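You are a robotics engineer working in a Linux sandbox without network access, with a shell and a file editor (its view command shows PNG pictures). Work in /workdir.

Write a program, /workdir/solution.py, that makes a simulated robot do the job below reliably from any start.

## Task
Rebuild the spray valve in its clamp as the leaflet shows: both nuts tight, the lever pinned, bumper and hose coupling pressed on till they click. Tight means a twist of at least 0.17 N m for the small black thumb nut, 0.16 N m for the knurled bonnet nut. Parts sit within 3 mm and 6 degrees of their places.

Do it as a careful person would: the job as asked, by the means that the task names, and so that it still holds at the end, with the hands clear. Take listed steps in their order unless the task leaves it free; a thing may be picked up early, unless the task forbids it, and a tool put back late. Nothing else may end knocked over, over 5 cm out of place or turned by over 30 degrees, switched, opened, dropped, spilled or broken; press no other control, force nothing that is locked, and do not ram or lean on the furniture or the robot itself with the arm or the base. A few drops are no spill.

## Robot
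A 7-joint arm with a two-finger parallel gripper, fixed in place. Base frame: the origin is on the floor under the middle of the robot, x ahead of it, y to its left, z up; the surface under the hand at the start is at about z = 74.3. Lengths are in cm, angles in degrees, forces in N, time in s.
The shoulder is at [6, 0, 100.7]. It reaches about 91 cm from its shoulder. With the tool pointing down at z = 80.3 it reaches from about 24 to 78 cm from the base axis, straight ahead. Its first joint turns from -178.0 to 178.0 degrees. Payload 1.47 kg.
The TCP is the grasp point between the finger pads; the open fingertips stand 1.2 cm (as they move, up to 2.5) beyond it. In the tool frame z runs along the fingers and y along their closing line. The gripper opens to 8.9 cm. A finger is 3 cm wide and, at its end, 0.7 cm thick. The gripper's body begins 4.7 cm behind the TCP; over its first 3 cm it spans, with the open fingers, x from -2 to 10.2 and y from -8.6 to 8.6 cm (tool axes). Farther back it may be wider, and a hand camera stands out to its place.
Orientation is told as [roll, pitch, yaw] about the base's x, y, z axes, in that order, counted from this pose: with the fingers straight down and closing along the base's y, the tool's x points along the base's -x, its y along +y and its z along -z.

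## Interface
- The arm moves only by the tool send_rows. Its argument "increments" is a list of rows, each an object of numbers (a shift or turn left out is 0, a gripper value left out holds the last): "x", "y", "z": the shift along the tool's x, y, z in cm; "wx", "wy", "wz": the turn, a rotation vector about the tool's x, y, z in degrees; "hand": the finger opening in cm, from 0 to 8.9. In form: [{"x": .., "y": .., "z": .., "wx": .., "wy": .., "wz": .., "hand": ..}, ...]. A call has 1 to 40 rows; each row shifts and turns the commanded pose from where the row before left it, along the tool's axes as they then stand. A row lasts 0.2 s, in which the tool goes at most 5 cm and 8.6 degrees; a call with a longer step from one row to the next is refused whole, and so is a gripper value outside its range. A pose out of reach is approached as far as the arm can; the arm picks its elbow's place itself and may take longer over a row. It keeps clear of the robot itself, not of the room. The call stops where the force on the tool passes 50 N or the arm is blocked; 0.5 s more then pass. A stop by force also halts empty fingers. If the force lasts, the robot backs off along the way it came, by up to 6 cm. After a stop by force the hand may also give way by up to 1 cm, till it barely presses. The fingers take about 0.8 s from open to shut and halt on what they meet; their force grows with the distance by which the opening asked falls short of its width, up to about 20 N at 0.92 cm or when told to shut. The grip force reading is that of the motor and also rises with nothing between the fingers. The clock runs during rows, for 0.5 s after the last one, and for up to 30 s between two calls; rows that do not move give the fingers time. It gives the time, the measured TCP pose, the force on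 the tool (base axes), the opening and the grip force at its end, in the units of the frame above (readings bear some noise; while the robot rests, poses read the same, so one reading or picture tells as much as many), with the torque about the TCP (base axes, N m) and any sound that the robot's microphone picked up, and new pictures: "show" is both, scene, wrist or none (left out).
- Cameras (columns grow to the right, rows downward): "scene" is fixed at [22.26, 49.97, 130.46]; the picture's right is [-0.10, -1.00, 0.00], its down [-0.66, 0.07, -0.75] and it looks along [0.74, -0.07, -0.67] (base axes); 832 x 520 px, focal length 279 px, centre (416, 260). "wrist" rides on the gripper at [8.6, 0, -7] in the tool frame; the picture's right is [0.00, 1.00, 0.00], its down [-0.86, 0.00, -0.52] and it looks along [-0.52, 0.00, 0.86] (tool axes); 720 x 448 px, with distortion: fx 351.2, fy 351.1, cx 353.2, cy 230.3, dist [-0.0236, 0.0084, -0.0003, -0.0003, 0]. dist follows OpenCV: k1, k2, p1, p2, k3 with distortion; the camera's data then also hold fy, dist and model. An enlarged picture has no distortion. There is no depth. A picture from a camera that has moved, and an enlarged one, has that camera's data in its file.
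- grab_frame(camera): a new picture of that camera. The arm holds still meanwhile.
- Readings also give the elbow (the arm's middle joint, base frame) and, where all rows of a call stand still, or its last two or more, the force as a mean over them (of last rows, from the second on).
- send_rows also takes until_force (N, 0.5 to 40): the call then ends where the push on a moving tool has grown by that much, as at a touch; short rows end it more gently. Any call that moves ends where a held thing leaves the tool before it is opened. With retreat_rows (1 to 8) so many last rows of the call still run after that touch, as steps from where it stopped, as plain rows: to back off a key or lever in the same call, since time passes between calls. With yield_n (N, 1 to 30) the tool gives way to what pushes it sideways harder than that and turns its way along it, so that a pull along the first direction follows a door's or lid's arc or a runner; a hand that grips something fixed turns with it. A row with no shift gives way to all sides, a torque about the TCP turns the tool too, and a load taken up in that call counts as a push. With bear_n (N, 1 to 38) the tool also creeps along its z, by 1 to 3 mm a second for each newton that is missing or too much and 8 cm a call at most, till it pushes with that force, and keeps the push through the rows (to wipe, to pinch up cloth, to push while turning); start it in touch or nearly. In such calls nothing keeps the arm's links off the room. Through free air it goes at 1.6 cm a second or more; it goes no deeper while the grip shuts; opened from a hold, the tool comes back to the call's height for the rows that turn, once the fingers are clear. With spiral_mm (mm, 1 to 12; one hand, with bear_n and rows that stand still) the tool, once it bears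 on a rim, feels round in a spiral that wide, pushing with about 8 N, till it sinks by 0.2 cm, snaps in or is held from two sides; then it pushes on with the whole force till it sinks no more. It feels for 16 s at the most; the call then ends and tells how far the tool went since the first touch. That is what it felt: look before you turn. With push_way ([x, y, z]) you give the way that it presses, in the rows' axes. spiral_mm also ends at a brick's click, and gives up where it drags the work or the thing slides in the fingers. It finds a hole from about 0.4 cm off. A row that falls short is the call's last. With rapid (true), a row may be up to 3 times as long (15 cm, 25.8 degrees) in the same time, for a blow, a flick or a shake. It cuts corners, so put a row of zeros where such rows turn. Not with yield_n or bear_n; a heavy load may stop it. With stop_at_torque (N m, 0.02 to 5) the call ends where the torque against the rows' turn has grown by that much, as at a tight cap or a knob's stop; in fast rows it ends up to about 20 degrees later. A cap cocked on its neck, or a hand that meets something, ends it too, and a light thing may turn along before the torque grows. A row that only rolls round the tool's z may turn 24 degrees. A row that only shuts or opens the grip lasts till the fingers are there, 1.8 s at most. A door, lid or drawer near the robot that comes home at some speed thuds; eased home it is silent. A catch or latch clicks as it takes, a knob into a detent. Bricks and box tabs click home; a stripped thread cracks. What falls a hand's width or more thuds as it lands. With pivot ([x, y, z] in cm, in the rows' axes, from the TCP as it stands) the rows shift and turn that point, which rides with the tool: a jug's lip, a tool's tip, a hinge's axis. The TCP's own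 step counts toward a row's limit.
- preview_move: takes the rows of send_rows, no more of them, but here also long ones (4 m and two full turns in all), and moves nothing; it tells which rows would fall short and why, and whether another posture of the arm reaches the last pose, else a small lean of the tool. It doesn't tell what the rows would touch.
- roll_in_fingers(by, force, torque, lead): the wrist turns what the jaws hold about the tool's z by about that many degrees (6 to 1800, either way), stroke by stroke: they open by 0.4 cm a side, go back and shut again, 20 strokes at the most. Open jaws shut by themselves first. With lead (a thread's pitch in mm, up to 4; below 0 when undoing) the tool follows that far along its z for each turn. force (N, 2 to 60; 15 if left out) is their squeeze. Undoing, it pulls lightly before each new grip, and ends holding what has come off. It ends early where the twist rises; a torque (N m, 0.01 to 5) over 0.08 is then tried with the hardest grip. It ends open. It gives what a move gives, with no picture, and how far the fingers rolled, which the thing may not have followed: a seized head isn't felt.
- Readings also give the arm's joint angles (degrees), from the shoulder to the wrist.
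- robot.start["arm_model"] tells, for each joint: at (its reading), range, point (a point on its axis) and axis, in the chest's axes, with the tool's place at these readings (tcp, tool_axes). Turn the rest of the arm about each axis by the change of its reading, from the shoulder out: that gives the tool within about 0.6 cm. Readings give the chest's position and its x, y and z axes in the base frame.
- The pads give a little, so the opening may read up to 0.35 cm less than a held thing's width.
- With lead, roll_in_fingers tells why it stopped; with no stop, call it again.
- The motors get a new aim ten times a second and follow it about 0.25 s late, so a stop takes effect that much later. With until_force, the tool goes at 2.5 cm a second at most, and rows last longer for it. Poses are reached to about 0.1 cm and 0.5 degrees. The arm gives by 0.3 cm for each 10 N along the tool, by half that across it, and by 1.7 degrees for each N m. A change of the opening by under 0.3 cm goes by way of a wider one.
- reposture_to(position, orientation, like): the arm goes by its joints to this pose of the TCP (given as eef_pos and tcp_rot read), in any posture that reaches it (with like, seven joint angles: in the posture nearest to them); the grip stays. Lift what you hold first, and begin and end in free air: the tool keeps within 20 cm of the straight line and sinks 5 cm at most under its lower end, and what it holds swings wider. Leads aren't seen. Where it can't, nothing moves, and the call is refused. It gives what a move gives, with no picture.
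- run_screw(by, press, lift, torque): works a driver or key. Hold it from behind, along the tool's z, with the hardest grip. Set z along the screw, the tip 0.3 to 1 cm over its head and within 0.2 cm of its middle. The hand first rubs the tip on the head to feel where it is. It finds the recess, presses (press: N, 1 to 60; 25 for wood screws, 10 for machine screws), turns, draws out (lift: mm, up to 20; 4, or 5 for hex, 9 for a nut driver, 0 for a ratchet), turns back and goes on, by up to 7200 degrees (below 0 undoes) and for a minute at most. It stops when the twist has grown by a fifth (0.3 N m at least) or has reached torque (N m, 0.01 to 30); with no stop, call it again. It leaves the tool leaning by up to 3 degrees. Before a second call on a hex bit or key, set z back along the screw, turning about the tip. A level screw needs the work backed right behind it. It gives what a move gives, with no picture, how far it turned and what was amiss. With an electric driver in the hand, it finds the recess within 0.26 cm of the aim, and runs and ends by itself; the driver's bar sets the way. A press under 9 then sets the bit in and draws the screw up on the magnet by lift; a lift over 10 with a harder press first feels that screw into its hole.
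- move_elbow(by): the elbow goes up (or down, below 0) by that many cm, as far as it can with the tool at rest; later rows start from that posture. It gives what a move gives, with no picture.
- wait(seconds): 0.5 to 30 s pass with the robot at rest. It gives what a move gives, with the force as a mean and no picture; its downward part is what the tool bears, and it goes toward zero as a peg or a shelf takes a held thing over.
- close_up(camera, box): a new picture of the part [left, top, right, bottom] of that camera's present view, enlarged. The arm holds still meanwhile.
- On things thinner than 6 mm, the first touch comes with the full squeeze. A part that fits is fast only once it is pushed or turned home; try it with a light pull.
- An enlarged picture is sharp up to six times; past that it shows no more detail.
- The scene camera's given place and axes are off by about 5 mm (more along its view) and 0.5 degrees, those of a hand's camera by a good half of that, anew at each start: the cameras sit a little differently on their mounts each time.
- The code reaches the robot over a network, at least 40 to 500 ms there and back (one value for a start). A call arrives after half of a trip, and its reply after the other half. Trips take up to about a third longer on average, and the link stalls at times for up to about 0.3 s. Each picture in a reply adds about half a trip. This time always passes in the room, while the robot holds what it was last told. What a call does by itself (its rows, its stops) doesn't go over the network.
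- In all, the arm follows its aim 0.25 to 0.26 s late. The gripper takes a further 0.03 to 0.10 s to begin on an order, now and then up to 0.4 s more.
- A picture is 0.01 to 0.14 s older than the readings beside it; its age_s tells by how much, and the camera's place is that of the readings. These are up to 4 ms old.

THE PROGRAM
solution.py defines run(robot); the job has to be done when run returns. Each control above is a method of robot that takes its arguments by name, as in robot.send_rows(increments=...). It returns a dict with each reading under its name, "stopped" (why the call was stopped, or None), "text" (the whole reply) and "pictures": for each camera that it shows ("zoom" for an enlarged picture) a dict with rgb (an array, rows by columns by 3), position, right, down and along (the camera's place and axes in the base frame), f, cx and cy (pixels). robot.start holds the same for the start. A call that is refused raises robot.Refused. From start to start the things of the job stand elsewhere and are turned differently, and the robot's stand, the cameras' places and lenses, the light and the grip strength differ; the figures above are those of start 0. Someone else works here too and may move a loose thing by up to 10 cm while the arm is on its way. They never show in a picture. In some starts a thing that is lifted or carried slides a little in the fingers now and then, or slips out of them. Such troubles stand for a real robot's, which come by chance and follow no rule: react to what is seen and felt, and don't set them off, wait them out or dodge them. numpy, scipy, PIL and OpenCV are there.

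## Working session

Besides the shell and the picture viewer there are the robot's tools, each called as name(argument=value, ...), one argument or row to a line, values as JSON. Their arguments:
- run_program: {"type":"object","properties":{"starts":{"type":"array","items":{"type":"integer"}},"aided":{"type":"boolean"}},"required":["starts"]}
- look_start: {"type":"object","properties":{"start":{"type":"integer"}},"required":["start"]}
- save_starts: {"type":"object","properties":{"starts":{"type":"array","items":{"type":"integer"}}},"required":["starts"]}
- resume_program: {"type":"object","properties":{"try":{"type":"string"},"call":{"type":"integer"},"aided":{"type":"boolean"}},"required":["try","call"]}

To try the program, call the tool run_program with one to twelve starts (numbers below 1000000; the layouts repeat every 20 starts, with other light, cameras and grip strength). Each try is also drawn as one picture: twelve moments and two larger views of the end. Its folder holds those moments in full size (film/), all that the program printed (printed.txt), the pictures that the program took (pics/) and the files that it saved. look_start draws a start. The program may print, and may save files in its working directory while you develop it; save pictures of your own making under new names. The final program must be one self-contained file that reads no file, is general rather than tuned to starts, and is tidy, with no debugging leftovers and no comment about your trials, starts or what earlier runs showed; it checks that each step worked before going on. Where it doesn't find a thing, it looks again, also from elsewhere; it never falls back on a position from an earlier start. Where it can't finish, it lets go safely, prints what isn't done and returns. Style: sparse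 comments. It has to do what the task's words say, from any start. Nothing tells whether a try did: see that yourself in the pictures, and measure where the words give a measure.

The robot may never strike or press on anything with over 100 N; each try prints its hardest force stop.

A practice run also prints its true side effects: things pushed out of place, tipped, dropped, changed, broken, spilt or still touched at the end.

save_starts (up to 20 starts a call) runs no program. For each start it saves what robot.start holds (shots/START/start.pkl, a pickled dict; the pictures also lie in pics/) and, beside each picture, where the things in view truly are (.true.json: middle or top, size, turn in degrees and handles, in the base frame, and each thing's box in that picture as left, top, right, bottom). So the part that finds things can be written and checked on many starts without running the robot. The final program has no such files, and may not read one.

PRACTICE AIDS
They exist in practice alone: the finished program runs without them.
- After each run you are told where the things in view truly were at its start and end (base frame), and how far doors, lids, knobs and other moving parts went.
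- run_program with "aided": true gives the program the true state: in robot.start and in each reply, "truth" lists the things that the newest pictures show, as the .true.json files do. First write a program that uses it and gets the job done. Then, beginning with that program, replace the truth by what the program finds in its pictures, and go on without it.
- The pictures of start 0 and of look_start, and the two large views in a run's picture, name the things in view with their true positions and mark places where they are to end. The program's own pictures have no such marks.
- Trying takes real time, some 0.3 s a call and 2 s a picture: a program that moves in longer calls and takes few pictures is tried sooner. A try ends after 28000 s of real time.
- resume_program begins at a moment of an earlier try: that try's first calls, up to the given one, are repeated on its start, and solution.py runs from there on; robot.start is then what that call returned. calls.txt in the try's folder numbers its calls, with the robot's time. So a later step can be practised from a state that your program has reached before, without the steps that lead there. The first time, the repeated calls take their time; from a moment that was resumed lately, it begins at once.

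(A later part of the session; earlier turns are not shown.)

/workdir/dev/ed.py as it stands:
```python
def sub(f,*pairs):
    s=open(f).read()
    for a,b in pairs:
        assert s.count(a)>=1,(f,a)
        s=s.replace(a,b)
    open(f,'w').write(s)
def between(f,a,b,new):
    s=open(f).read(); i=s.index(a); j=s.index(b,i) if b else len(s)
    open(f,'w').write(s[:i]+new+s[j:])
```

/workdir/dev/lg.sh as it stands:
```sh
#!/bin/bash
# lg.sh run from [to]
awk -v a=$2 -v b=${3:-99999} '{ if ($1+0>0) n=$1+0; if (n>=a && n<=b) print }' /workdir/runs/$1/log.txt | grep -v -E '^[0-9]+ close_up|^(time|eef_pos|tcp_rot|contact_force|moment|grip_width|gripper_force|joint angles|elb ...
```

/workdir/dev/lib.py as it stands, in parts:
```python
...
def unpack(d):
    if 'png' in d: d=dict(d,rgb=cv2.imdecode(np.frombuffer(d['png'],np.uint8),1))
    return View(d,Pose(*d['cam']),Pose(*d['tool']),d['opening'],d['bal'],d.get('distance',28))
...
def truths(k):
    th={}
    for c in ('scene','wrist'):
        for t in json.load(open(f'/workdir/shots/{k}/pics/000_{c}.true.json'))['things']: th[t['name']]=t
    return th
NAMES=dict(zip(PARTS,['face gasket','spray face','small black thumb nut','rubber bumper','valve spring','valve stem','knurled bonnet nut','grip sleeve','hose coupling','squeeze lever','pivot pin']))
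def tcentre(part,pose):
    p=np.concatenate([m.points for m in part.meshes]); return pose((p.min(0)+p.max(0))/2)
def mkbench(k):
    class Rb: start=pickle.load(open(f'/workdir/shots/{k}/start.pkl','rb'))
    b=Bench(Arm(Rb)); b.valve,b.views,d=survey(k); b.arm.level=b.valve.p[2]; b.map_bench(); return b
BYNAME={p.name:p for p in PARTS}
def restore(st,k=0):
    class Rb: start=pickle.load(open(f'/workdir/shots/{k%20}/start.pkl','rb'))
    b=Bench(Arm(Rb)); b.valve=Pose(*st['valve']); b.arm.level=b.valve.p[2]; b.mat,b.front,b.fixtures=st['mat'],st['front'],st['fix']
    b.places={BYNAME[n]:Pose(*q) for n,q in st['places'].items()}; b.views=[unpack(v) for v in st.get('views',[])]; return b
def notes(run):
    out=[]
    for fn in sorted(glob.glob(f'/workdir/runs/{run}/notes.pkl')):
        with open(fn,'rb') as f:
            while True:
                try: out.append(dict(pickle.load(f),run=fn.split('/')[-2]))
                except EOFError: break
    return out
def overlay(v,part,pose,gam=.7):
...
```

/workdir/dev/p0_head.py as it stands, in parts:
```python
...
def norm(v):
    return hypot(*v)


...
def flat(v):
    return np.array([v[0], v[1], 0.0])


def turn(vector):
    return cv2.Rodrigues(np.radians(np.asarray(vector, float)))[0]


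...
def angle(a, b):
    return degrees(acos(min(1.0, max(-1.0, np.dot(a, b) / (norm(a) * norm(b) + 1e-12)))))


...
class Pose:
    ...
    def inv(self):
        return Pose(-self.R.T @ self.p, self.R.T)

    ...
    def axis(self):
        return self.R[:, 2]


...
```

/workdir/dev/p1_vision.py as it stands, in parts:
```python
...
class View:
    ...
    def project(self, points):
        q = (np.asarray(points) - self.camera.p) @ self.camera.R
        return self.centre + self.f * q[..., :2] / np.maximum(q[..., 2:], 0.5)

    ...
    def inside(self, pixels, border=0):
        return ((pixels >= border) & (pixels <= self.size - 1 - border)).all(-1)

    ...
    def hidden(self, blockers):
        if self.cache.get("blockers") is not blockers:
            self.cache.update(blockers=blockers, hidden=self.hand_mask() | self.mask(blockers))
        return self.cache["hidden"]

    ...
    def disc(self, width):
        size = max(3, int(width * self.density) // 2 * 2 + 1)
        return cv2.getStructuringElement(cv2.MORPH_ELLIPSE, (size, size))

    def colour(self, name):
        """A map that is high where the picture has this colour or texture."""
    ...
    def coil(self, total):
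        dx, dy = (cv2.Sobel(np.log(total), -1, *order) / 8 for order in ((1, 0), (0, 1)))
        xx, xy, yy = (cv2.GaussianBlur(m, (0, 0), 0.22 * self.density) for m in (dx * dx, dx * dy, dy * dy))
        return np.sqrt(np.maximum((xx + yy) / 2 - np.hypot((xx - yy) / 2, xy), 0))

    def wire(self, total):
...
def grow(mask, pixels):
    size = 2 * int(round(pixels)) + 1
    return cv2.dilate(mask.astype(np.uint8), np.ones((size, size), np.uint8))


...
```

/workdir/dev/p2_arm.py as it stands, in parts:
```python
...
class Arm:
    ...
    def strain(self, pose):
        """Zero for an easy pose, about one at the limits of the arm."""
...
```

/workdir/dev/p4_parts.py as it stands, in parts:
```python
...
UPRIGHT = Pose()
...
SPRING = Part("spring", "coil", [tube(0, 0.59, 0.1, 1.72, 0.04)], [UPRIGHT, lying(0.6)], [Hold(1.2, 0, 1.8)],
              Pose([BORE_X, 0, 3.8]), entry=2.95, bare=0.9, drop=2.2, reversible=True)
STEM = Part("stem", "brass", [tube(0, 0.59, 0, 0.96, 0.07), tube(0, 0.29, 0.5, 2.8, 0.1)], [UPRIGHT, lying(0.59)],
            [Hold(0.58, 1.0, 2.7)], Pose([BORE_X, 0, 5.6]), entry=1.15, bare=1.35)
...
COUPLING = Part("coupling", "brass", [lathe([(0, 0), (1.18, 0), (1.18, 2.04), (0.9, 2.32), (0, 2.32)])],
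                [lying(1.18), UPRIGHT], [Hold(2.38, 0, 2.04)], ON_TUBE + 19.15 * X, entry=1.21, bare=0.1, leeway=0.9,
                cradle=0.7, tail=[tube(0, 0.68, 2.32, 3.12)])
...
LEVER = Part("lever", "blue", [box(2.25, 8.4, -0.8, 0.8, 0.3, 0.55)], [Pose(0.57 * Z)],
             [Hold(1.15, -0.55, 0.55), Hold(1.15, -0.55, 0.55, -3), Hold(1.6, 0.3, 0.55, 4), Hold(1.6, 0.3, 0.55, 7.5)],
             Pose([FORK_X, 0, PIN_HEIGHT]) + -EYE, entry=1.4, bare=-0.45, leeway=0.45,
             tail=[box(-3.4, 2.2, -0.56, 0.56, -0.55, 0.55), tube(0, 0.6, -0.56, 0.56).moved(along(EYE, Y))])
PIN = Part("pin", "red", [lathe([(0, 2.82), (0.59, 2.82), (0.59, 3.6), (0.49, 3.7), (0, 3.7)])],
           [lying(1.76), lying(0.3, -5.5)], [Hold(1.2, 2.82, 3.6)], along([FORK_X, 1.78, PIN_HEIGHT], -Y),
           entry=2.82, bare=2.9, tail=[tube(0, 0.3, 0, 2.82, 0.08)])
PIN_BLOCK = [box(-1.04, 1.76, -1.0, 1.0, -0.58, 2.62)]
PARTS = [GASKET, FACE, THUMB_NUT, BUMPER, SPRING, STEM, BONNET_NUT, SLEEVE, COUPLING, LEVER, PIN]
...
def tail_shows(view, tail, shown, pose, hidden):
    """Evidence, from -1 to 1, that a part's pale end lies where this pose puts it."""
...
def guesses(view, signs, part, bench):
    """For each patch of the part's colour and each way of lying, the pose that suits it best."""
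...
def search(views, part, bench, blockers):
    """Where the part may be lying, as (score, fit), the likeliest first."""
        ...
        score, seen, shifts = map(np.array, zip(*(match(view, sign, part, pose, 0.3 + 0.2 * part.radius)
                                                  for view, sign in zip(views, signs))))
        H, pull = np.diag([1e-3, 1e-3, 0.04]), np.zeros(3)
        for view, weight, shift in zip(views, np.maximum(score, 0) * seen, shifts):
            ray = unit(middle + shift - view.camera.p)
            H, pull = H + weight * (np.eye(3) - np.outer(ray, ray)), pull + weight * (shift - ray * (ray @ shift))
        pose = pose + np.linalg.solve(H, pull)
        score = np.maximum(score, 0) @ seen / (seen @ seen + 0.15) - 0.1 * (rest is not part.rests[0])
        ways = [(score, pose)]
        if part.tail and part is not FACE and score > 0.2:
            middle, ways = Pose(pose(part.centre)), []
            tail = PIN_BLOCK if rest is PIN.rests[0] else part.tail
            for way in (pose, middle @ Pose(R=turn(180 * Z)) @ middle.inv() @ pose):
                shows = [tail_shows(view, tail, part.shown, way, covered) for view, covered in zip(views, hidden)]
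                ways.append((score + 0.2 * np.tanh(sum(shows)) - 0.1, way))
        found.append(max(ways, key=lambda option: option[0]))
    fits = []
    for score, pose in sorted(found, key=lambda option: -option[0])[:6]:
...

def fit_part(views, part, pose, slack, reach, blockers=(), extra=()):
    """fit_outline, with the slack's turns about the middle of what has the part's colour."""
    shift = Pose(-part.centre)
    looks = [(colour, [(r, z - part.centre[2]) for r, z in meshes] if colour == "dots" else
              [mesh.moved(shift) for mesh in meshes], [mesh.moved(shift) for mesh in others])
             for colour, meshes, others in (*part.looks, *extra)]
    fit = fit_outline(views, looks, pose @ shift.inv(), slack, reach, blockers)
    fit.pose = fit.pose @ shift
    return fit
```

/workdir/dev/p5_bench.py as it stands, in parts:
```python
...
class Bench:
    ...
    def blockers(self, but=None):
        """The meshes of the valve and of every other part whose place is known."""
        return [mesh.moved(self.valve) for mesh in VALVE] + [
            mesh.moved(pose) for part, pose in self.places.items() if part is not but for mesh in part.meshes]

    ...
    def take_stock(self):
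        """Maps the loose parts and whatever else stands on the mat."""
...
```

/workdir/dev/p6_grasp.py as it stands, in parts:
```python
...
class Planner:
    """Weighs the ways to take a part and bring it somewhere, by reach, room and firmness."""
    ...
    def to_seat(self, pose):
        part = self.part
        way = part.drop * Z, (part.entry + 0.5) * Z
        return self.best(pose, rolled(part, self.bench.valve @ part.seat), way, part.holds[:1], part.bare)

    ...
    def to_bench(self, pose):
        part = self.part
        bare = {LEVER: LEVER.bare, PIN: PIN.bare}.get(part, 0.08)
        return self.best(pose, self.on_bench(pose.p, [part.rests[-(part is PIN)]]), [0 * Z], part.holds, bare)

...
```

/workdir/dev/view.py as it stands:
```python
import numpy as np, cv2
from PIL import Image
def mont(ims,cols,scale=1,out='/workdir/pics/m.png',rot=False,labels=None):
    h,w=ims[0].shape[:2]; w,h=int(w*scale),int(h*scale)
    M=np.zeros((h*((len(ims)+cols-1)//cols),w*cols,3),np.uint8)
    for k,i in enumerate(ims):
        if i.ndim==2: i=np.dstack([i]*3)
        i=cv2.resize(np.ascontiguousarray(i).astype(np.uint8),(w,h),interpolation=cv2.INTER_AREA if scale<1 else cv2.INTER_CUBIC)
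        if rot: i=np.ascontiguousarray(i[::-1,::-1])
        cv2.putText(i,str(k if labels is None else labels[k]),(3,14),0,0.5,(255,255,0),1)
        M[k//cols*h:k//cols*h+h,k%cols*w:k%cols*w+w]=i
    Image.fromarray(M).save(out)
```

```bash
cd /workdir/dev; cat lib.py t13.py t4.py t6.py t12.py; ls st | head -50; ls ../runs | tr '\n' ' '
```

```text
import pickle,sys,glob,json
for _f in sorted(glob.glob('/workdir/dev/p[0-9]_*.py')): exec(compile(open(_f).read(),_f,'exec'))
from view import mont
np.set_printoptions(precision=3,suppress=True,linewidth=170)
def unpack(d):
    if 'png' in d: d=dict(d,rgb=cv2.imdecode(np.frombuffer(d['png'],np.uint8),1))
    return View(d,Pose(*d['cam']),Pose(*d['tool']),d['opening'],d['bal'],d.get('distance',28))
def show(view,items=(),gam=.8,crop=None):
    im=(255*(view.rgb.clip(0,255)/255.)**gam).astype(np.uint8)
    for meshes,pose in items:
        pts,_=outline(view,meshes,pose,np.zeros(im.shape[:2],np.uint8))
        for q in view.project(pose(pts)):
            cv2.circle(im,(int(q[0]*16),int(q[1]*16)),18,(255,0,255),-1,cv2.LINE_AA,4)
    return im
def survey(k):
    d=pickle.load(open(sorted(glob.glob(f'/workdir/runs/01[34]_start{k}/survey.pkl'))[-1],'rb'))
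    return Pose(*d['valve'])+-0.15*Z,[unpack(dict(v,bal=v['bal']*np.array([74/62,1,84/76]))) for v in d['views']],d
def truths(k):
    th={}
    for c in ('scene','wrist'):
        for t in json.load(open(f'/workdir/shots/{k}/pics/000_{c}.true.json'))['things']: th[t['name']]=t
    return th
NAMES=dict(zip(PARTS,['face gasket','spray face','small black thumb nut','rubber bumper','valve spring','valve stem','knurled bonnet nut','grip sleeve','hose coupling','squeeze lever','pivot pin']))
def tcentre(part,pose):
    p=np.concatenate([m.points for m in part.meshes]); return pose((p.min(0)+p.max(0))/2)
def mkbench(k):
    class Rb: start=pickle.load(open(f'/workdir/shots/{k}/start.pkl','rb'))
    b=Bench(Arm(Rb)); b.valve,b.views,d=survey(k); b.arm.level=b.valve.p[2]; b.map_bench(); return b
BYNAME={p.name:p for p in PARTS}
def restore(st,k=0):
    class Rb: start=pickle.load(open(f'/workdir/shots/{k%20}/start.pkl','rb'))
    b=Bench(Arm(Rb)); b.valve=Pose(*st['valve']); b.arm.level=b.valve.p[2]; b.mat,b.front,b.fixtures=st['mat'],st['front'],st['fix']
    b.places={BYNAME[n]:Pose(*q) for n,q in st['places'].items()}; b.views=[unpack(v) for v in st.get('views',[])]; return b
def notes(run):
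    out=[]
    for fn in sorted(glob.glob(f'/workdir/runs/{run}/notes.pkl')):
        with open(fn,'rb') as f:
            while True:
                try: out.append(dict(pickle.load(f),run=fn.split('/')[-2]))
                except EOFError: break
    return out
def overlay(v,part,pose,gam=.7):
    im=(255*(v.rgb.clip(0,255)/255.)**gam).astype(np.uint8)
    for meshes,col in ((part.shown,(255,0,255)),(part.tail,(0,255,255))):
        if not meshes: continue
        pts,_=outline(v,meshes,pose,v.hand_mask())
        for q in v.project(pose(pts)): cv2.circle(im,(int(q[0]*16),int(q[1]*16)),20,col,-1,cv2.LINE_AA,4)
    cs,_=cv2.findContours(v.hand_mask(),cv2.RETR_EXTERNAL,cv2.CHAIN_APPROX_NONE)
    for c in cs:
        for q in c[::8,0]: cv2.circle(im,tuple(int(a) for a in q),1,(255,255,0),-1)
    return im
from lib import *
import json
def picview(run,n,bal):
    d=json.load(open(f'/workdir/runs/{run}/pics/{n:03d}_zoom.json')); d['rgb']=cv2.imread(f'/workdir/runs/{run}/pics/{n:03d}_zoom.png')[...,::-1]
    return d
b=mkbench(6); c=b.valve([-15.8,-1.4,0.6]); ims=[]
for v in b.views:
    if v.inside(v.project(c)):
        q=v.project(c); M=np.array([[4,0,200-4*q[0]],[0,4,200-4*q[1]]])
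        ims.append(cv2.warpAffine(v.rgb.clip(0,255).astype(np.uint8),M,(400,400)))
        ims.append(cv2.warpAffine(np.dstack([(v.colour('coil')*4000).clip(0,255).astype(np.uint8)]*3),M,(400,400)))
print(b.mat,b.holds(c))
b.take_stock(); b.places.pop(SPRING,None)
for s,f in search(b.views,SPRING,b,b.blockers()): print(s,f.quality,b.valve.inv()(f.pose(SPRING.centre)))
n=[n for n in notes('025_start3') if n['part']=='lever' and n['tag']=='laid_flat'][0]
b=restore(pickle.load(open(glob.glob('/workdir/runs/025_start3/state_*_lever.pkl')[0],'rb')),3); b.fixtures=b.fixtures.astype(float)
for s,f in search([unpack(v) for v in n['views']],LEVER,b,b.blockers(LEVER)): print(s,f.quality,b.valve.inv()(f.pose.p))
mont(ims,4,1)
from lib import *
import time,os
from multiprocessing import Pool
cv2.setNumThreads(1)
def state(k):
    f=f'/workdir/dev/st/{k}.pkl'
    if not os.path.exists(f):
        b=mkbench(k); b.take_stock()
        pickle.dump(dict(valve=(b.valve.p,b.valve.R),mat=b.mat,front=b.front,fix=b.fixtures,places={p.name:(q.p,q.R) for p,q in b.places.items()}),open(f,'wb'))
    return restore(pickle.load(open(f,'rb')),k)
def run(k):
    b=state(k); out=[]; t=time.time()
    for part in PARTS:
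        if part not in b.places: out.append('none'); continue
        pose=b.places[part]
        if part is not GASKET:
            ax=pose.axis if abs(pose.axis[2])<.5 else Z
            pose=Pose(pose.p,swing(pose.axis,unit(flat(ax)) if ax is not Z else Z)@pose.R)
        pl=Planner(b,part); p=pl.to_seat(pose); tag=''
        if p is None or p.cost>9: tag='R%.0f:'%(p.cost if p else 99); p=pl.to_bench(pose)
        if p is not None and norm(pl.way_out(p))>0 and part is not PIN: tag+='W%.0f:'%norm(pl.way_out(p))
        if p is None: out.append(part.name[:6]+' X')
        else:
            a,g=p.start@p.grasp,p.goal@p.grasp
            out.append(tag+f'{p.cost:.1f}'+(f'({part.name[:6]} {angle(a.axis,-Z):.0f}/{angle(g.axis,-Z):.0f})' if angle(a.axis,-Z)+angle(g.axis,-Z)>25 or p.cost>4 or tag else ''))
        b.places[part]=b.valve@part.seat; b.seated.append(part)
    return f'{k}: '+' '.join(out)+f' t{time.time()-t:.1f}'
if __name__=='__main__':
    os.makedirs('st',exist_ok=True)
    print('\n'.join(Pool(2).map(run,range(20))))
from t4 import *
cases=[a.split(':') for a in sys.argv[1:]]; ims=[]
for k,i in cases:
    k=int(k); part=PARTS[int(i)]; b=state(k); pose=b.places[part]
    _,views,_=survey(k)
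    c=pose(part.centre); v=min(views,key=lambda v:norm(v.project(c)-v.centre))
    im=(255*(v.rgb.clip(0,255)/255.)**.7).astype(np.uint8); q=v.project(c)
    im=cv2.warpAffine(im,np.array([[2,0,220-2*q[0]],[0,2,220-2*q[1]]]),(440,440))
    for p in v.project(b.fixtures[b.fixtures[:,2]<b.valve.p[2]+.1]): cv2.circle(im,tuple(((p-q)*2+220).astype(int).tolist()),1,(255,0,255),-1)
    ims.append(im); print(k,part.name,b.valve.inv()(c).round(1),round(norm(flat(c-b.arm.shoulder))),round(angle(pose.axis,Z)))
mont(ims,5,.8,labels=sys.argv[1:])
from lib import *
ims=[]
for a in sys.argv[1:]:
    run,tag,name,i=a.split(':'); ns=[n for n in notes(run) if n['tag'].startswith(tag) and n['part'].startswith(name)]; n=ns[int(i)]
    print(a,n['n'],'q%.2f'%n['q'])
    for v in n['views']: ims.append(overlay(unpack(v),BYNAME[n['part']],Pose(*n['fit'])))
mont(ims,4,.6)
0.pkl
1.pkl
10.pkl
11.pkl
12.pkl
13.pkl
14.pkl
15.pkl
16.pkl
17.pkl
18.pkl
19.pkl
2.pkl
3.pkl
4.pkl
5.pkl
6.pkl
7.pkl
8.pkl
9.pkl
002_start1 003_start1 004_start6 005_start6 006_start6 007_start6 008_start6 009_start6 010_start6 011_start1 012_start0 012_start13 013_start0 013_start1 013_start10 013_start11 013_start2 013_start3 013_start4 013_start5 013_start6 013_start7 013_start8 013_start9 014_start12 014_start13 014_start14 014_start15 014_start16 014_start17 014_start18 014_start19 015_start12 015_start13 015_start15 015_start6 015_start8 015_start9 016_start13 017_start15 017_start17 017_start7 018_start7 019_start17 020_start15 020_start17 020_start4 020_start7 021_start7 022_start7 023_start7 024_start7 025_start0 025_start1 025_start11 025_start12 025_start2 025_start3 025_start5 025_start6 025_start8 025_start9 026_start9 027_start9 
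```

```bash
cd /workdir/dev; export OPENBLAS_NUM_THREADS=1; cat > t13.py <<'E'
from lib import *
b=mkbench(6); c=b.valve([-15.8,-1.4,0.6]); ims=[]
b.take_stock(); b.places.pop(SPRING,None); bl=b.blockers()
for v in b.views:
    if v.inside(v.project(c)):
        hid=grow(v.hidden(bl),.25*v.density); sg=np.float32(np.where(hid,0,2*(v.colour('coil')>0.02)-1))
        q=v.project(c); M=np.array([[3,0,200-3*q[0]],[0,3,200-3*q[1]]])
        ims.append(cv2.warpAffine(v.rgb.clip(0,255).astype(np.uint8),M,(400,400)))
        ims.append(cv2.warpAffine(np.dstack([(sg*120+128).astype(np.uint8)]*3),M,(400,400)))
        for s,r,p in guesses(v,sg,SPRING,b): print(round(s,2),r is UPRIGHT,b.valve.inv()(p(SPRING.centre)))
n=[n for n in notes('025_start3') if n['part']=='lever' and n['tag']=='laid_flat'][0]
b=restore(pickle.load(open(glob.glob('/workdir/runs/025_start3/state_*_lever.pkl')[0],'rb')),3); b.fixtures=b.fixtures.astype(float)
vs=[unpack(v) for v in n['views']]
r=search(vs,LEVER,b,b.blockers(LEVER))
for s,f in r: print(s,f.quality,b.valve.inv()(f.pose.p), f.pose.R[:,0]@b.valve.R)
print(b.valve.inv()(n['truth']['squeeze lever']['centre']))
for v in vs: ims.append(overlay(v,LEVER,r[0][1].pose))
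mont(ims,2,1)
E
python3 t13.py
```

```text
0.33 True [-15.284  -1.      0.61 ]
0.6 False [-16.352  -1.565   0.3  ]
0.7755016517160074 0.8992805755395683 [10.709  1.007  0.686] [ 0.765 -0.644 -0.005]
[17.213 -4.591  0.726]
```

View /workdir/pics/m.png

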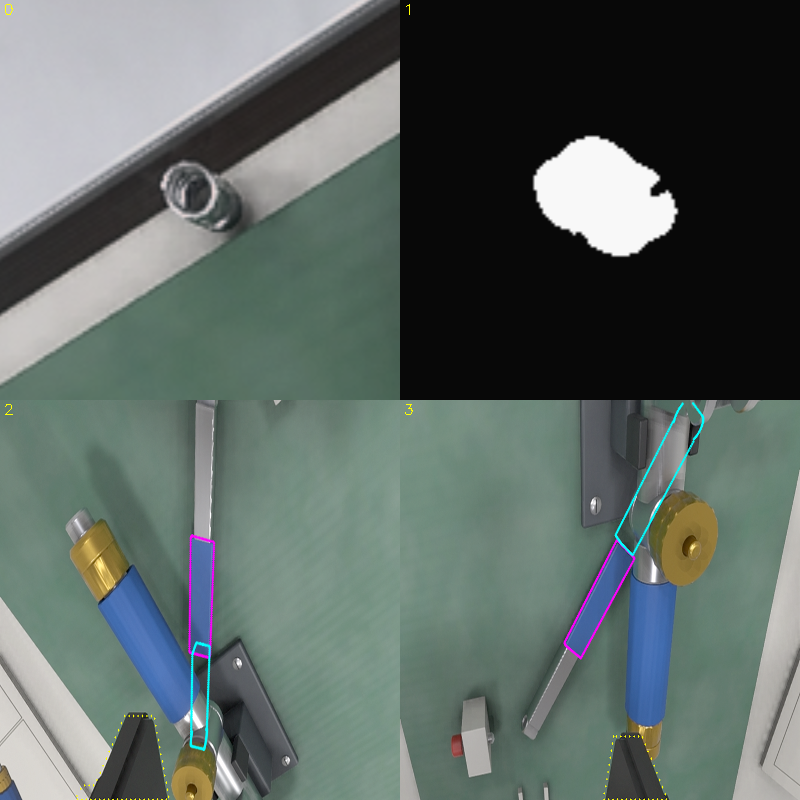

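```bash
cd /workdir/dev; export OPENBLAS_NUM_THREADS=1; cat > t14.py <<'E'
from lib import *
n=[n for n in notes('025_start3') if n['part']=='lever' and n['tag']=='laid_flat'][0]
b=restore(pickle.load(open(glob.glob('/workdir/runs/025_start3/state_*_lever.pkl')[0],'rb')),3); b.fixtures=b.fixtures.astype(float)
vs=[unpack(v) for v in n['views']]
import lib
ts=lib.tail_shows
def t(view,tail,shown,pose,hidden):
    r=ts(view,tail,shown,pose,hidden); print(b.valve.inv()(pose.p),pose.R[:,0]@b.valve.R,round(r,2)); return r
lib.tail_shows=t
r=search(vs,LEVER,b,b.blockers(LEVER))
print(list(p.name for p in b.places))
E
python3 t14.py
```

```text
[18.541 -6.164  0.705] [-0.707  0.707  0.   ] -0.22
[18.541 -6.164  0.705] [-0.707  0.707  0.   ] -0.18
[11.01   1.367  0.705] [ 0.707 -0.707  0.   ] 0.0
[11.01   1.367  0.705] [ 0.707 -0.707  0.   ] -0.01
['gasket', 'spray face', 'thumb nut', 'bumper', 'spring', 'stem', 'lever', 'pin', 'sleeve', 'coupling']
```

```bash
cd /workdir/dev; export OPENBLAS_NUM_THREADS=1; python3 - <<'E'
from ed import *
sub('p1_vision.py',("""        return np.sqrt(np.maximum((xx + yy) / 2 - np.hypot((xx - yy) / 2, xy), 0))
""","""        tangle = np.sqrt(np.maximum((xx + yy) / 2 - np.hypot((xx - yy) / 2, xy), 0))
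        return tangle - np.maximum(0.45 * cv2.dilate(tangle, self.disc(1.6)) - 0.02, 0)
"""))
between('p4_parts.py',"        ways = [(score, pose)]\n","def fit_part(",'''        found.append((score, rest, pose))
    fits, slack = [], [0.3, 0.3, 0.3, 6, 6, 6 * (part is LEVER)]
    for score, rest, pose in sorted(found, key=lambda option: -option[0])[:6]:
        if score < 0.2:
            break
        showing = [view for view in views if view.inside(view.project(pose(part.centre)))]
        fit = fit_part(showing, part, pose, slack, 0.3, blockers)
        if part in (COUPLING, LEVER, PIN) and rest is not UPRIGHT:
            middle, tail = Pose(fit.pose(part.centre)), PIN_BLOCK if rest is PIN.rests[0] else part.tail
            ways = fit.pose, middle @ Pose(R=turn(180 * Z)) @ middle.inv() @ fit.pose
            shows = [sum(tail_shows(view, tail, part.shown, way, covered) for view, covered in zip(views, hidden))
                     for way in ways]
            if shows[1] > shows[0]:
                fit = fit_part(showing, part, ways[1], slack, 0.3, blockers)
            score += 0.2 * np.tanh(max(shows)) - 0.1
        fits.append(((score + fit.quality) / 2, fit))
    return sorted(fits, key=lambda option: -option[0])


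''')
E
python3 t14.py; cat > t15.py <<'E'
from lib import *
from multiprocessing import Pool
cv2.setNumThreads(1)
def run(k):
    b=mkbench(k); b.take_stock(); th=truths(k); out=[]
    pickle.dump(dict(valve=(b.valve.p,b.valve.R),mat=b.mat,front=b.front,fix=b.fixtures,places={p.name:(q.p,q.R) for p,q in b.places.items()}),open(f'st/{k}.pkl','wb'))
    for p in PARTS:
        t=th.get(NAMES[p])
        if p not in b.places: out.append(p.name+' none')
        elif t:
            d=norm(flat(tcentre(p,b.places[p])-t['centre']))
            if d>0.5: out.append(f'{p.name} {d:.1f}')
    b.places.pop(SPRING,None)
    r=search(b.views,SPRING,b,b.blockers()); t=th.get(NAMES[SPRING])
    return f'{k}: '+' '.join(out)+' | '+' '.join('%.2f%s'%(s,'*' if t and norm(flat(f.pose(SPRING.centre)-t['centre']))<1 else '') for s,f in r[:5])
print('\n'.join(Pool(2).map(run,range(20))))
E
time python3 t15.py
```

```text
[18.863 -5.865  0.663] [-0.763  0.646 -0.003] 0.63
[18.863 -5.865  0.663] [-0.763  0.646 -0.003] 0.82
[10.749  1.036  0.663] [ 0.763 -0.646 -0.003] 0.0
[10.749  1.036  0.663] [ 0.763 -0.646 -0.003] 0.0
['gasket', 'spray face', 'thumb nut', 'bumper', 'spring', 'stem', 'lever', 'pin', 'sleeve', 'coupling']
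0:  | 0.70* 0.55*
1:  | 0.59* 0.56* 0.42* 0.31* 0.29
2:  | 0.43* 0.39 0.29* 0.28*
3:  | 0.72* 0.39 0.34 0.32* 0.24
4:  | 0.65* 0.23*
5:  | 0.54* 0.46* 0.25*
6:  | 0.48* 0.47*
7:  | 0.50* 0.38* 0.33* 0.29* 0.16
8:  | 0.55* 0.36* 0.28*
9:  | 0.60* 0.50* 0.42* 0.41* 0.19
10:  | 0.50*
11:  | 0.46* 0.35* 0.34* 0.32*
12:  | 0.52* 0.31* 0.30*
13:  | 0.45* 0.37*
14:  | 0.45* 0.39* 0.30
15:  | 0.35* 0.29
16: coupling 0.6 | 0.59* 0.45* 0.42* 0.36 0.29
17:  | 0.40 0.20
18:  | 0.51* 0.42* 0.25*
19:  | 0.59* 0.38* 0.35* 0.31 0.21
real	3m18.263s
user	5m20.809s
sys	0m32.825s
```

```bash
cd /workdir/runs; for d in 01[7-9]* 02*; do [ -f $d/log.txt ] && grep -H -E "left the tool" $d/log.txt | sed -E 's/ \[(-?[0-9]+, ){6}-?[0-9]+\]//; s/  */ /g' | cut -c1-200; done; grep -h TROUBLE 025*/log.txt | sort | uniq -c; cat 025_start0/printed.txt | tail -20; ls 025_start0 025_start8
```

```text
017_start15/log.txt:100 138.6 repo {position: [52.97, 41.99, 90.26], like: [43.3, 44.9, 0.0, 64.2, 0.0, 70.0, 48.44], orientation: [0.0, 5.0, 174.86]} [ 9.57 3.47 15.44] -104.7 [ 4.3 -0.3] F [-2.6 -0.
017_start7/log.txt:123 165.2 repo {position: [52.6, 42.01, 90.41], like: [42.0, 11.3, 0.0, 114.0, 0.0, 70.0, 47.07], orientation: [0.0, 0.0, 174.93]} [ -2.94 -12.93 15.51] -60.0 [-2.7 -1.5] F [ 0.3 0.
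020_start15/log.txt:241 534.7 repo {position: [59.66, 34.93, 89.76], like: [33.11, 22.1, 0.0, 99.6, 0.0, 70.0, 8.25], orientation: [0.0, 0.0, -155.14]} [-8.35 -6.14 15.6 ] -70.2 [0.1 0. ] F [ 0.1 -0.8
020_start17/log.txt:235 532.5 repo {position: [59.74, 34.93, 90.64], like: [36.84, 43.1, 0.0, 70.8, 0.0, 70.0, 41.71], orientation: [0.0, 15.0, 175.13]} [10.34 7.87 16.37] -100.1 [14.8 -2.4] F [-1.2 0
022_start7/log.txt:342 747.9 send {13, until_force: 10} [15.68 -0.34 8.75] 0.4 [-0.1 -0.7] F [ 0.1 0.5 -0.9] Mz -0.02 w 0.0 15.8 stopped in row 5: the held thing left the tool; the commanded pose is n
024_start7/log.txt:264 670.4 send {5} [24.58 0.03 9.36] 0.0 [-0.1 0.1] F [ 0.4 0.4 -0.5] Mz -0.02 w 0.0 15.6 stopped in row 5: the held thing left the tool; the commanded pose is now the measured one 
024_start7/log.txt:438 915.3 send {27} [22.83 -1.53 15.42] -168.9 [ 0.3 -4.5] F [ 0.5 -0.4 0.3] Mz 0.01 w 0.02 22.7 stopped in row 9: the held thing left the tool; the commanded pose is now the measur
025_start3/log.txt:409 742.3 send {18} [14.98 -8.1 15.49] 6.8 [-0.4 0.2] F [-0.2 -1.2 -0.9] Mz -0.02 w 0.0 13.7 stopped in row 11: the held thing left the tool; the commanded pose is now the measured 
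      1   # TROUBLE the arm did not get there (the force on the tool passed its limit at 50 N (the readings are from after the stop); the commanded pose is now the measured one)
      4   # TROUBLE the fingers have no way to the lever
      3   # TROUBLE the fingers have no way to the spring
      4   # TROUBLE the fingers have no way to the stem
      1   # TROUBLE the fingers met something near the bumper
      2   # TROUBLE the fingers met something near the coupling
      4   # TROUBLE the fingers met something near the lever
      2   # TROUBLE the fingers met something near the pin
      3   # TROUBLE the fingers met something near the spray face
      1   # TROUBLE the fingers met something near the stem
      1   # TROUBLE the fingers met something near the thumb nut
      1   # TROUBLE the lever did not go in
      1   # TROUBLE the lever slipped out
     15   # TROUBLE the pin did not go in
      1   # TROUBLE the sleeve did not go in
      1   # TROUBLE the sleeve slipped out
      2   # TROUBLE the spring is no longer where it was
      4   # TROUBLE the stem is no longer where it was
the spring is no longer where it was
the fingers have no way to the spring
the fingers have no way to the spring
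the fingers have no way to the spring
gave up spring
the pin did not go in
the pin did not go in
the pin did not go in
the pin did not go in
gave up pin
025_start0:
calls.txt
film
film.png
log.txt
notes.pkl
pics
printed.txt
solution.py
state_132_bumper.pkl
state_161_spring.pkl
state_198_stem.pkl
state_223_bonnetnut.pkl
state_262_sleeve.pkl
state_295_coupling.pkl
state_338_lever.pkl
state_362_pin.pkl
state_47_gasket.pkl
state_71_sprayface.pkl
state_762_end.pkl
state_95_thumbnut.pkl

025_start8:
calls.txt
film
film.png
log.txt
notes.pkl
pics
printed.txt
solution.py
state_115_thumbnut.pkl
state_147_bumper.pkl
state_172_spring.pkl
state_195_stem.pkl
state_219_bonnetnut.pkl
state_253_sleeve.pkl
state_293_coupling.pkl
state_333_lever.pkl
state_357_pin.pkl
state_50_gasket.pkl
state_627_end.pkl
state_77_sprayface.pkl
```

```bash
cd /workdir/runs; grep -E "# (plan|laid_flat|TROUBLE|==)" 025_start0/log.txt | grep -i -E "spring" | cut -c1-250| head -20; grep -E "# (plan|laid_flat|TROUBLE|==)" 025_start8/log.txt | grep -i stem | cut -c1-250 | head -5;  grep -E "# (plan|laid_flat|TROUBLE|==)" 025_start9/log.txt | grep -i lever | cut -c1-250 | head -5; python3 -c "
import json;print(json.load(open('/workdir/shots/0/pics/000_scene.true.json')))" | cut -c1-3000
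```

```text
  # == spring
  # laid_flat spring q0.70 L14.6 [ 0.01 -0.02 -0.  ] [0. 0. 0.] true-fit [-0.07  0.11 -0.01] {'tilt': 0}
  # plan spring cost 1.8 at [23.92 11.1  -0.  ] ax [-0.  0.  1.] tilts 0 0 grasp [0.   0.   3.39] way [0. 0. 0.]
  # TROUBLE the spring is no longer where it was
  # laid_flat spring q0.54 L8.4 [-0.    0.   -0.02] [ 0.4  0.  -0. ] true-fit [0.01 0.07 0.01] {'tilt': 90}
  # TROUBLE the fingers have no way to the spring
  # laid_flat spring q0.54 L8.5 [ 0. -0. -0.] [-0. -0. -0.] true-fit [0.01 0.06 0.03] {'tilt': 90}
  # TROUBLE the fingers have no way to the spring
  # laid_flat spring q0.55 L8.6 [ 0. -0. -0.] [-0.2 -0.  -0. ] true-fit [0.   0.06 0.05] {'tilt': 90}
  # TROUBLE the fingers have no way to the spring
  # == stem
  # laid_flat stem q0.69 L14.4 [-0.02 -0.    0.01] [0. 0. 0.] true-fit [ 0.08  0.12 -0.01] {'tilt': 0}
  # TROUBLE the fingers have no way to the stem
  # laid_flat stem q0.49 L10.5 [-0.01  0.    0.  ] [0. 0. 0.] true-fit [ 0.1   0.08 -0.  ] {'tilt': 0}
  # TROUBLE the fingers have no way to the stem
  # == lever
  # laid_flat lever q0.53 L15.3 [ 0.08  0.04 -0.  ] [-0.  -0.   0.1] true-fit [-0.18  0.07 -0.29] {'tilt': 0}
  # TROUBLE the fingers have no way to the lever
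  # laid_flat lever q0.57 L16.2 [-0.1   0.05 -0.  ] [-0.  -0.  -0.3] true-fit [ 0.    0.07 -0.29] {'tilt': 0}
  # TROUBLE the fingers have no way to the lever
{'time_s': 0.0, 'things': [{'name': 'face gasket', 'centre': [33.4, 38.5, 74.5], 'size': [4.2, 4.2, 0.5], 'yaw': -72.0, 'tilt': 0, 'foot_top_z': [74.3, 74.8], 'box': [465, 445, 491, 476]}, {'name': 'spray face', 'centre': [46.7, 44.0, 74.7], 'size': [4.2, 4.2, 0.9], 'yaw': -87.0, 'tilt': 0, 'foot_top_z': [74.3, 75.2], 'box': [423, 372, 444, 395]}, {'name': 'valve spring', 'centre': [66.8, 29.4, 75.2], 'size': [1.2, 1.2, 1.8], 'yaw': 121.0, 'tilt': 0, 'foot_top_z': [74.3, 76.1]}, {'name': 'valve stem', 'centre': [35.0, 12.5, 75.4], 'size': [1.2, 1.2, 2.8], 'yaw': 58.0, 'tilt': 0, 'foot_top_z': [74.0, 76.8], 'box': [614, 425, 627, 436]}, {'name': 'grip sleeve', 'centre': [56.8, 11.6, 75.6], 'size': [2.7, 2.7, 6.8], 'yaw': 45.0, 'tilt': 90, 'foot_top_z': [74.3, 77.0], 'box': [554, 311, 576, 338]}, {'name': 'squeeze lever', 'centre': [63.6, 19.6, 74.9], 'size': [12.8, 1.6, 1.2], 'yaw': 173.0, 'tilt': 0, 'foot_top_z': [74.3, 75.5], 'box': [511, 287, 530, 327]}, {'name': 'pivot pin', 'centre': [47.4, 14.1, 76.1], 'size': [1.2, 1.2, 3.7], 'yaw': -45.0, 'tilt': 90, 'foot_top_z': [75.4, 76.7], 'box': [567, 356, 587, 370]}, {'name': 'small black thumb nut', 'centre': [40.7, 13.7, 74.9], 'size': [2.5, 2.5, 1.2], 'yaw': -33.0, 'tilt': 0, 'foot_top_z': [74.3, 75.5], 'box': [587, 390, 604, 406]}, {'name': 'rubber bumper', 'centre': [38.6, 53.3, 75.5], 'size': [5.7, 5.7, 2.5], 'yaw': 161.0, 'tilt': 0, 'foot_top_z': [74.3, 76.8], 'box': [370, 412, 404, 454]}, {'name': 'knurled bonnet nut', 'centre': [39.0, 35.0, 75.0], 'size': [2.8, 2.8, 1.4], 'yaw': 99.0, 'tilt': 0, 'foot_top_z': [74.3, 75.7], 'box': [480, 410, 497, 429]}, {'name':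 'hose coupling', 'centre': [52.3, 5.7, 75.5], 'size': [2.4, 2.4, 3.1], 'yaw': -135.0, 'tilt': 90, 'foot_top_z': [74.3, 76.7], 'box': [592, 333, 607, 348]}]}
```

```bash
cd /workdir/dev; export OPENBLAS_NUM_THREADS=1; W=200 ./lg.sh 025_start0 161 176; cat > t14.py <<'E'
from lib import *
ims=[]
ns=[n for n in notes('025_start0') if n['part']=='spring']
for n in ns[:3]:
    V=Pose(*n['valve']); print(n['tag'],V.inv()(n['truth']['valve spring']['centre']),Pose(*n['fit']).axis@V.R, norm(flat(V.p)), n['fit'][0])
    for v in n['views']: ims.append(overlay(unpack(v),SPRING,Pose(*n['fit'])))
mont(ims,3,.5)
E
python3 t14.py
```

```text
 # look_at_seat bumper q0.54 L39.5 [0.01 -0.02 0.01] [-0.5 0.9 -0. ] true-fit [-0.1 0.09 0.01] {'tilt': 0}
 # == spring
162 539.6 repo [25.4 3.6 15.98] 165.1 [-0.1 -0.1] F [0.4 -0.3 1. ] Mz 0.01 w 8.87 0.1 
164 542.8 repo [18.5 10.19 15.96] -114.8 [0.3 -0.3] F [0.5 0.1 0.5] Mz 0.04 w 8.87 0.1 
 # laid_flat spring q0.70 L14.6 [0.01 -0.02 -0. ] [0. 0. 0.] true-fit [-0.07 0.11 -0.01] {'tilt': 0}
 # plan spring cost 1.8 at [23.92 11.1 -0. ] ax [-0. 0. 1.] tilts 0 0 grasp [0. 0. 3.39] way [0. 0. 0.]
166 547.3 repo [24.01 11.15 15.48] -140.1 [-0.2 -0.1] F [-0.4 0.1 0.6] Mz 0.02 w 8.87 0.0 
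167 549.4 send {6} [23.91 11.21 5.23] -140.1 [0.1 -0.1] F [-0.1 -0. -0.9] Mz -0.01 w 2.59 0.1 
 # pick spring q0.00 L0.0 [0. 0. 0.] [0. 0. 0.] true-fit [8.01 -2.42 -0.31] {'tilt': 90}
 # TROUBLE the spring is no longer where it was
169 551.9 send {2} [23.91 11.21 5.24] -140.1 [0.1 -0.1] F [-0.5 0.1 0.5] Mz 0.02 w 3.55 0.1 
170 553.4 send {3} [23.9 11.29 8.25] -140.1 [0.1 -0.1] F [0.9 0.6 -1.2] Mz 0.01 w 3.55 0.0 
171 555.2 send {3} [23.85 11.35 15.48] -140.1 [0.1 -0.1] F [-0.1 -0.3 -0.1] Mz 0.02 w 3.55 0.1 
172 556.8 repo [29.42 4.04 15.97] -155.0 [0.8 0.2] F [0.2 -0.4 -0.1] Mz 0.0 w 3.55 0.1 
173 558.9 send {3} [29.41 4.05 15.98] -155.3 [0.7 0.1] F [0.1 1.1 -0.3] Mz -0.02 w 8.88 0.0 
175 561.8 repo [16.36 12.58 16.01] -75.0 [0. -0.1] F [-1.1 -0.2 0.8] Mz 0.0 w 8.88 0.1 
laid_flat [23.858 11.216  1.033] [-0.  0.  1.] 56.90639198948477 [66.764 29.273 74.165]
pick [16.227  7.809  0.733] [-0.  0.  1.] 56.90639198948477 [66.764 29.273 74.165]
laid_flat [16.227  7.809  0.733] [0.912 0.41  0.   ] 56.90639198948477 [58.12  32.667 74.769]
```

View /workdir/pics/m.png

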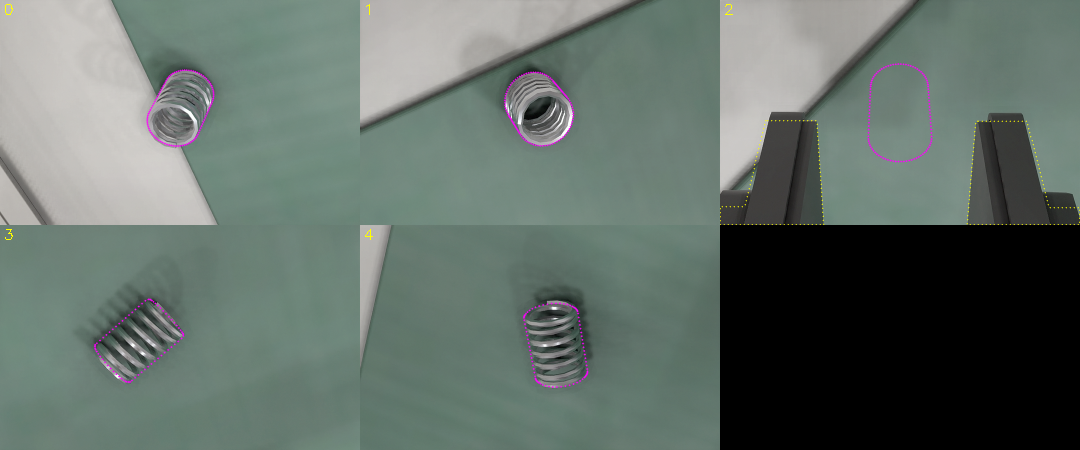

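```bash
cd /workdir/runs; for r in 022_start7:342 024_start7:264 024_start7:438 025_start3:409 020_start15:241 020_start17:235 017_start15:100 017_start7:123; do d=${r%:*}; n=${r#*:}; echo "== $r"; awk -v a=$n '{ if ($1+0>0) n=$1+0; if (n>=a-25 && n<=a+25) print n,$0 }' $d/log.txt | grep -E "# (plan|laid_flat|TROUBLE|inspect)" | cut -c1-170 | head -5; done; grep -v "^ " 020_start15/printed.txt | tail -5 | cut -c1-200
```

```text
== 022_start7:342
342   # TROUBLE the sleeve slipped out
== 024_start7:264
256   # laid_flat sleeve q0.64 L33.3 [-0.03 -0.   -0.01] [-0.1  0.  -0. ] true-fit [ 0.09  0.08 -0.04] {'tilt': 90}
256   # plan sleeve cost 0.5 at [32.87 -8.6   1.37] ax [-1. -0.  0.] tilts 0 0 grasp [-2.08  0.    3.4 ] way [0. 0. 0.]
264   # TROUBLE the sleeve slipped out
272   # laid_flat sleeve q0.55 L26.6 [-0.    0.    0.04] [-0.4 -0.   0. ] true-fit [-0.04  0.1  -0.07] {'tilt': 90}
272   # plan sleeve cost 0.6 at [28.67  0.14  1.34] ax [-1.  0. -0.] tilts 0 0 grasp [-2.08  0.    3.4 ] way [0. 0. 0.]
== 024_start7:438
436   # TROUBLE the coupling did not go in
438   # TROUBLE the coupling slipped out
445   # laid_flat coupling q0.62 L11.6 [-0.01 -0.   -0.05] [ 0.2 -0.  -0. ] true-fit [ 0.01 -0.1   0.06] {'tilt': 90}
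445   # plan coupling cost 1.3 at [26.2  -2.34  1.21] ax [-0.85  0.52  0.06] tilts 4 0 grasp [-2.09  0.    1.66] way [0. 0. 0.]
== 025_start3:409
390   # TROUBLE the sleeve did not go in
402   # laid_flat sleeve q0.77 L37.7 [-0.02  0.    0.  ] [ 0.1  0.  -0. ] true-fit [-0.02  0.05 -0.12] {'tilt': 90}
402   # plan sleeve cost 0.7 at [  6.79 -12.5    1.36] ax [ 0.99  0.17 -0.  ] tilts 0 0 grasp [-2.08  0.    3.4 ] way [0. 0. 0.]
409   # TROUBLE the sleeve slipped out
416   # laid_flat sleeve q0.72 L23.5 [-0.03 -0.   -0.  ] [-0.1 -0.  -0. ] true-fit [-0.02  0.09 -0.05] {'tilt': 90}
== 020_start15:241
== 020_start17:235
== 017_start15:100
== 017_start7:123
gasket 0.36; spray face 0.03; thumb nut 0.59; bumper -0.09; spring 2.31; the stem slipped out
stem -0.04; bonnet nut 0.25; 
```

```bash
cd /workdir/dev; export OPENBLAS_NUM_THREADS=1; cat > t14.py <<'E'
from lib import *
import time
def load(run,name,k):
    st=pickle.load(open(glob.glob(f'/workdir/runs/{run}/state_*_{name}.pkl')[0],'rb')); b=restore(st,k); b.fixtures=b.fixtures.astype(float); b.seated=[BYNAME[n] for n in st['seated']]; return b
for run,k,part,i in (('025_start0',0,SPRING,1),('025_start8',8,STEM,0),('025_start9',9,LEVER,0)):
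    b=load(run,part.name,k); n=[n for n in notes(run) if n['part']==part.name and n['tag']=='laid_flat'][i]
    pose=Pose(*n['fit']); b.places[part]=pose
    print(part.name,b.valve.inv()(pose.p),pose.R.T@b.valve.R,'shoulder',b.valve.inv()(b.arm.shoulder),norm(flat(pose.p-b.arm.shoulder)))
    pl=Planner(b,part)
    for f in (pl.to_seat,pl.to_bench):
        p=f(pose); print(p and (p.cost,angle((p.start@p.grasp).axis,-Z),angle((p.goal@p.grasp).axis,-Z)))
    for q in b.places: print('   ',q.name,b.valve.inv()(b.places[q](q.centre)).round(1),end='')
    print()
E
python3 t14.py
```

```text
spring [15.417  7.373  0.602] [[ 0.     0.    -1.   ]
 [-0.41   0.912 -0.   ]
 [ 0.912  0.41   0.   ]] shoulder [  1.75  -52.603  26.543] 61.51386031580932
None
None
    sleeve [29.5 -8.5  1.4]    bonnet nut [ 0.4 -4.6  0.8]    coupling [ 30.1 -15.9   1.2]    lever [26.  -0.1  1. ]    stem [ 13.5 -23.2   1.2]    pin [ 21.1 -14.7   1.8]    spring [16.2  7.7  0.6]    gasket [0.  0.  7.3]    spray face [0.  0.  8.4]    thumb nut [0. 0. 9.]    bumper [0.  0.  7.3]
stem [1.899 4.112 0.006] [[ 1.  0. -0.]
 [-0.  1. -0.]
 [ 0.  0.  1.]] shoulder [  1.878 -67.603  26.551] 71.71475238911214
None
None
    sleeve [29.6 -8.5  1.3]    bonnet nut [ 25.7 -20.7   0.6]    lever [ 13.3 -12.1   1.1]    stem [1.9 4.1 1.4]    coupling [ 30.1 -15.9   1.2]    pin [ 21.1 -14.8   1.8]    gasket [0.  0.  7.3]    spray face [0.  0.  8.4]    thumb nut [0. 0. 9.]    bumper [0.  0.  7.3]    spring [10.   0.   4.7]
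lever [37.948 -1.195  0.567] [[-0.821  0.572 -0.   ]
 [-0.572 -0.821 -0.   ]
 [-0.    -0.     1.   ]] shoulder [-13.105 -62.809  26.532] 80.01728908183307
(np.float64(6.919592584495408), 20.5906716764068, 5.000000000654964)
(np.float64(4.859888652800312), 20.00000000086829, 8.103207011311657e-05)
    lever [33.6  1.8  1. ]    pin [ 21.1 -14.7   1.8]    gasket [0.  0.  7.3]    spray face [0.  0.  8.4]    thumb nut [0. 0. 9.]    bumper [0.  0.  7.3]    spring [10.   0.   4.7]    stem [10.  0.  7.]    bonnet nut [10.   0.   6.7]    sleeve [15.6  0.   4.6]    coupling [20.3  0.   4.6]
```

```bash
cd /workdir/dev; export OPENBLAS_NUM_THREADS=1; cat >> lib.py <<'E'
def load(run,name,k):
    st=pickle.load(open(glob.glob(f'/workdir/runs/{run}/state_*_{name}.pkl')[0],'rb')); b=restore(st,k); b.fixtures=b.fixtures.astype(float); b.seated=[BYNAME[n] for n in st['seated']]; return b
def desc(b,p):
    if not p: return None
    a=p.start@p.grasp
    return 'cost %.1f tilts %.0f %.0f'%(p.cost,angle(a.axis,-Z),angle((p.goal@p.grasp).axis,-Z)),b.valve.inv()(a.p).round(1),(a.axis@b.valve.R).round(2),(a.R[:,0]@b.valve.R).round(2),round(b.arm.strain(a),2)
E
cat > t14.py <<'E'
from lib import *
n=[n for n in notes('025_start8') if n['part']=='stem' and n['tag']=='laid_flat'][0]; pose=Pose(*n['fit']); part=STEM
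for nm in ('gasket','bumper','stem'):
    b=load('025_start8',nm,8); b.places[part]=pose; pl=Planner(b,part)
    print(nm,desc(b,pl.to_seat(pose)),desc(b,pl.to_bench(pose)))
E
python3 t14.py; python3 t4.py
```

```text
gasket ('cost 11.4 tilts 5 5', array([1.9, 4.9, 3.9]), array([-0.  ,  0.09, -1.  ]), array([-0.  ,  1.  ,  0.09]), 0.72) ('cost 11.5 tilts 5 5', array([1.9, 5. , 3.2]), array([-0.  ,  0.09, -1.  ]), array([-0.  ,  1.  ,  0.09]), 0.74)
bumper ('cost 11.4 tilts 5 5', array([1.9, 4.9, 3.9]), array([-0.  ,  0.09, -1.  ]), array([-0.  ,  1.  ,  0.09]), 0.72) ('cost 10.9 tilts 5 5', array([1.9, 5. , 3.2]), array([-0.  ,  0.09, -1.  ]), array([-0.  ,  1.  ,  0.09]), 0.74)
stem None None
0: 2.8 0.9 2.2 1.0 1.8 2.2 5.7(bonnet 40/40) 0.6 1.7 0.7 2.0 t8.1
1: 2.2 1.4 2.0 1.0 4.9(spring 5/5) 0.8 0.9 0.7 2.1 0.7 2.4 t8.6
2: 2.4 2.5 0.9 W1:2.1(bumper 5/5) 3.8 1.5 0.9 0.5 1.1 0.8 1.8 t11.3
3: 2.1 2.4 1.5 1.0 1.8 1.5 4.1(bonnet 20/20) 0.5 1.1 W2:2.6(lever 5/0) 1.6 t7.2
4: 1.6 0.9 0.9 2.4 2.3 0.8 1.9 1.0 1.6 W1:1.2(lever 5/0) 1.4 t5.9
5: 2.3 0.9 0.9 2.0 2.5 2.7 2.4 1.1 2.4 0.7 2.4 t8.1
6: 3.2 0.9 2.5 1.0 2.2 1.5 2.9(bonnet 15/15) 0.5 1.1 3.9(lever 22/20) 1.8 t9.7
7: 2.1 1.2 1.3 2.2 2.5 1.3 1.2 0.5 1.1 1.6 1.5 t4.9
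8: 1.8 2.9(spray  15/15) 0.8 1.0 2.4 stem X 1.2 1.0 1.6 1.4 1.4 t8.9
9: 2.5 2.4 3.6 1.0 5.4(spring 10/10) 2.2 0.9 1.3 1.6 8.8(lever 21/5) 1.4 t9.9
10: 3.3 1.0 2.4 1.0 1.8 0.8 1.6 0.5 1.1 4.3(lever 22/20) 1.5 t8.5
11: 3.4 2.7 1.9 1.5 2.7 2.1 R11:12.2(bonnet 20/20) 0.6 1.5 1.2 2.0 t16.2
12: 1.6 1.5 1.5 4.5(bumper 25/25) 2.3 4.7(stem 10/10) 1.8 1.0 1.6 R99:W6:2.3(lever 7/5) 1.4 t12.3
13: 1.9 0.9 1.5 1.9 6.0(spring 30/30) 2.2 1.7 1.3 1.6 2.7 1.4 t6.1
14: 2.3 2.7 1.3 2.1 2.5 0.8 1.4 1.0 1.6 7.3(lever 22/20) 1.4 t6.9
15: 3.1 1.8 0.9 2.4 1.8 0.8 1.9 0.5 1.1 0.7 1.5 t6.2
16: 2.6 0.9 2.6 1.0 2.6 0.8 1.7 0.5 1.1 2.2 1.8 t7.1
17: 2.0 2.3 1.5 1.1 1.8 2.9(stem 15/15) 0.9 0.5 1.1 1.7 1.5 t5.6
18: 2.0 2.5 1.8 2.3 2.1 4.0 2.3 0.5 1.5 0.7 2.0 t9.0
19: 4.7(gasket 17/35) 2.6 0.9 2.2 1.8 3.1 2.1 0.8 1.1 5.3(lever 0/0) 1.4 t9.7
```

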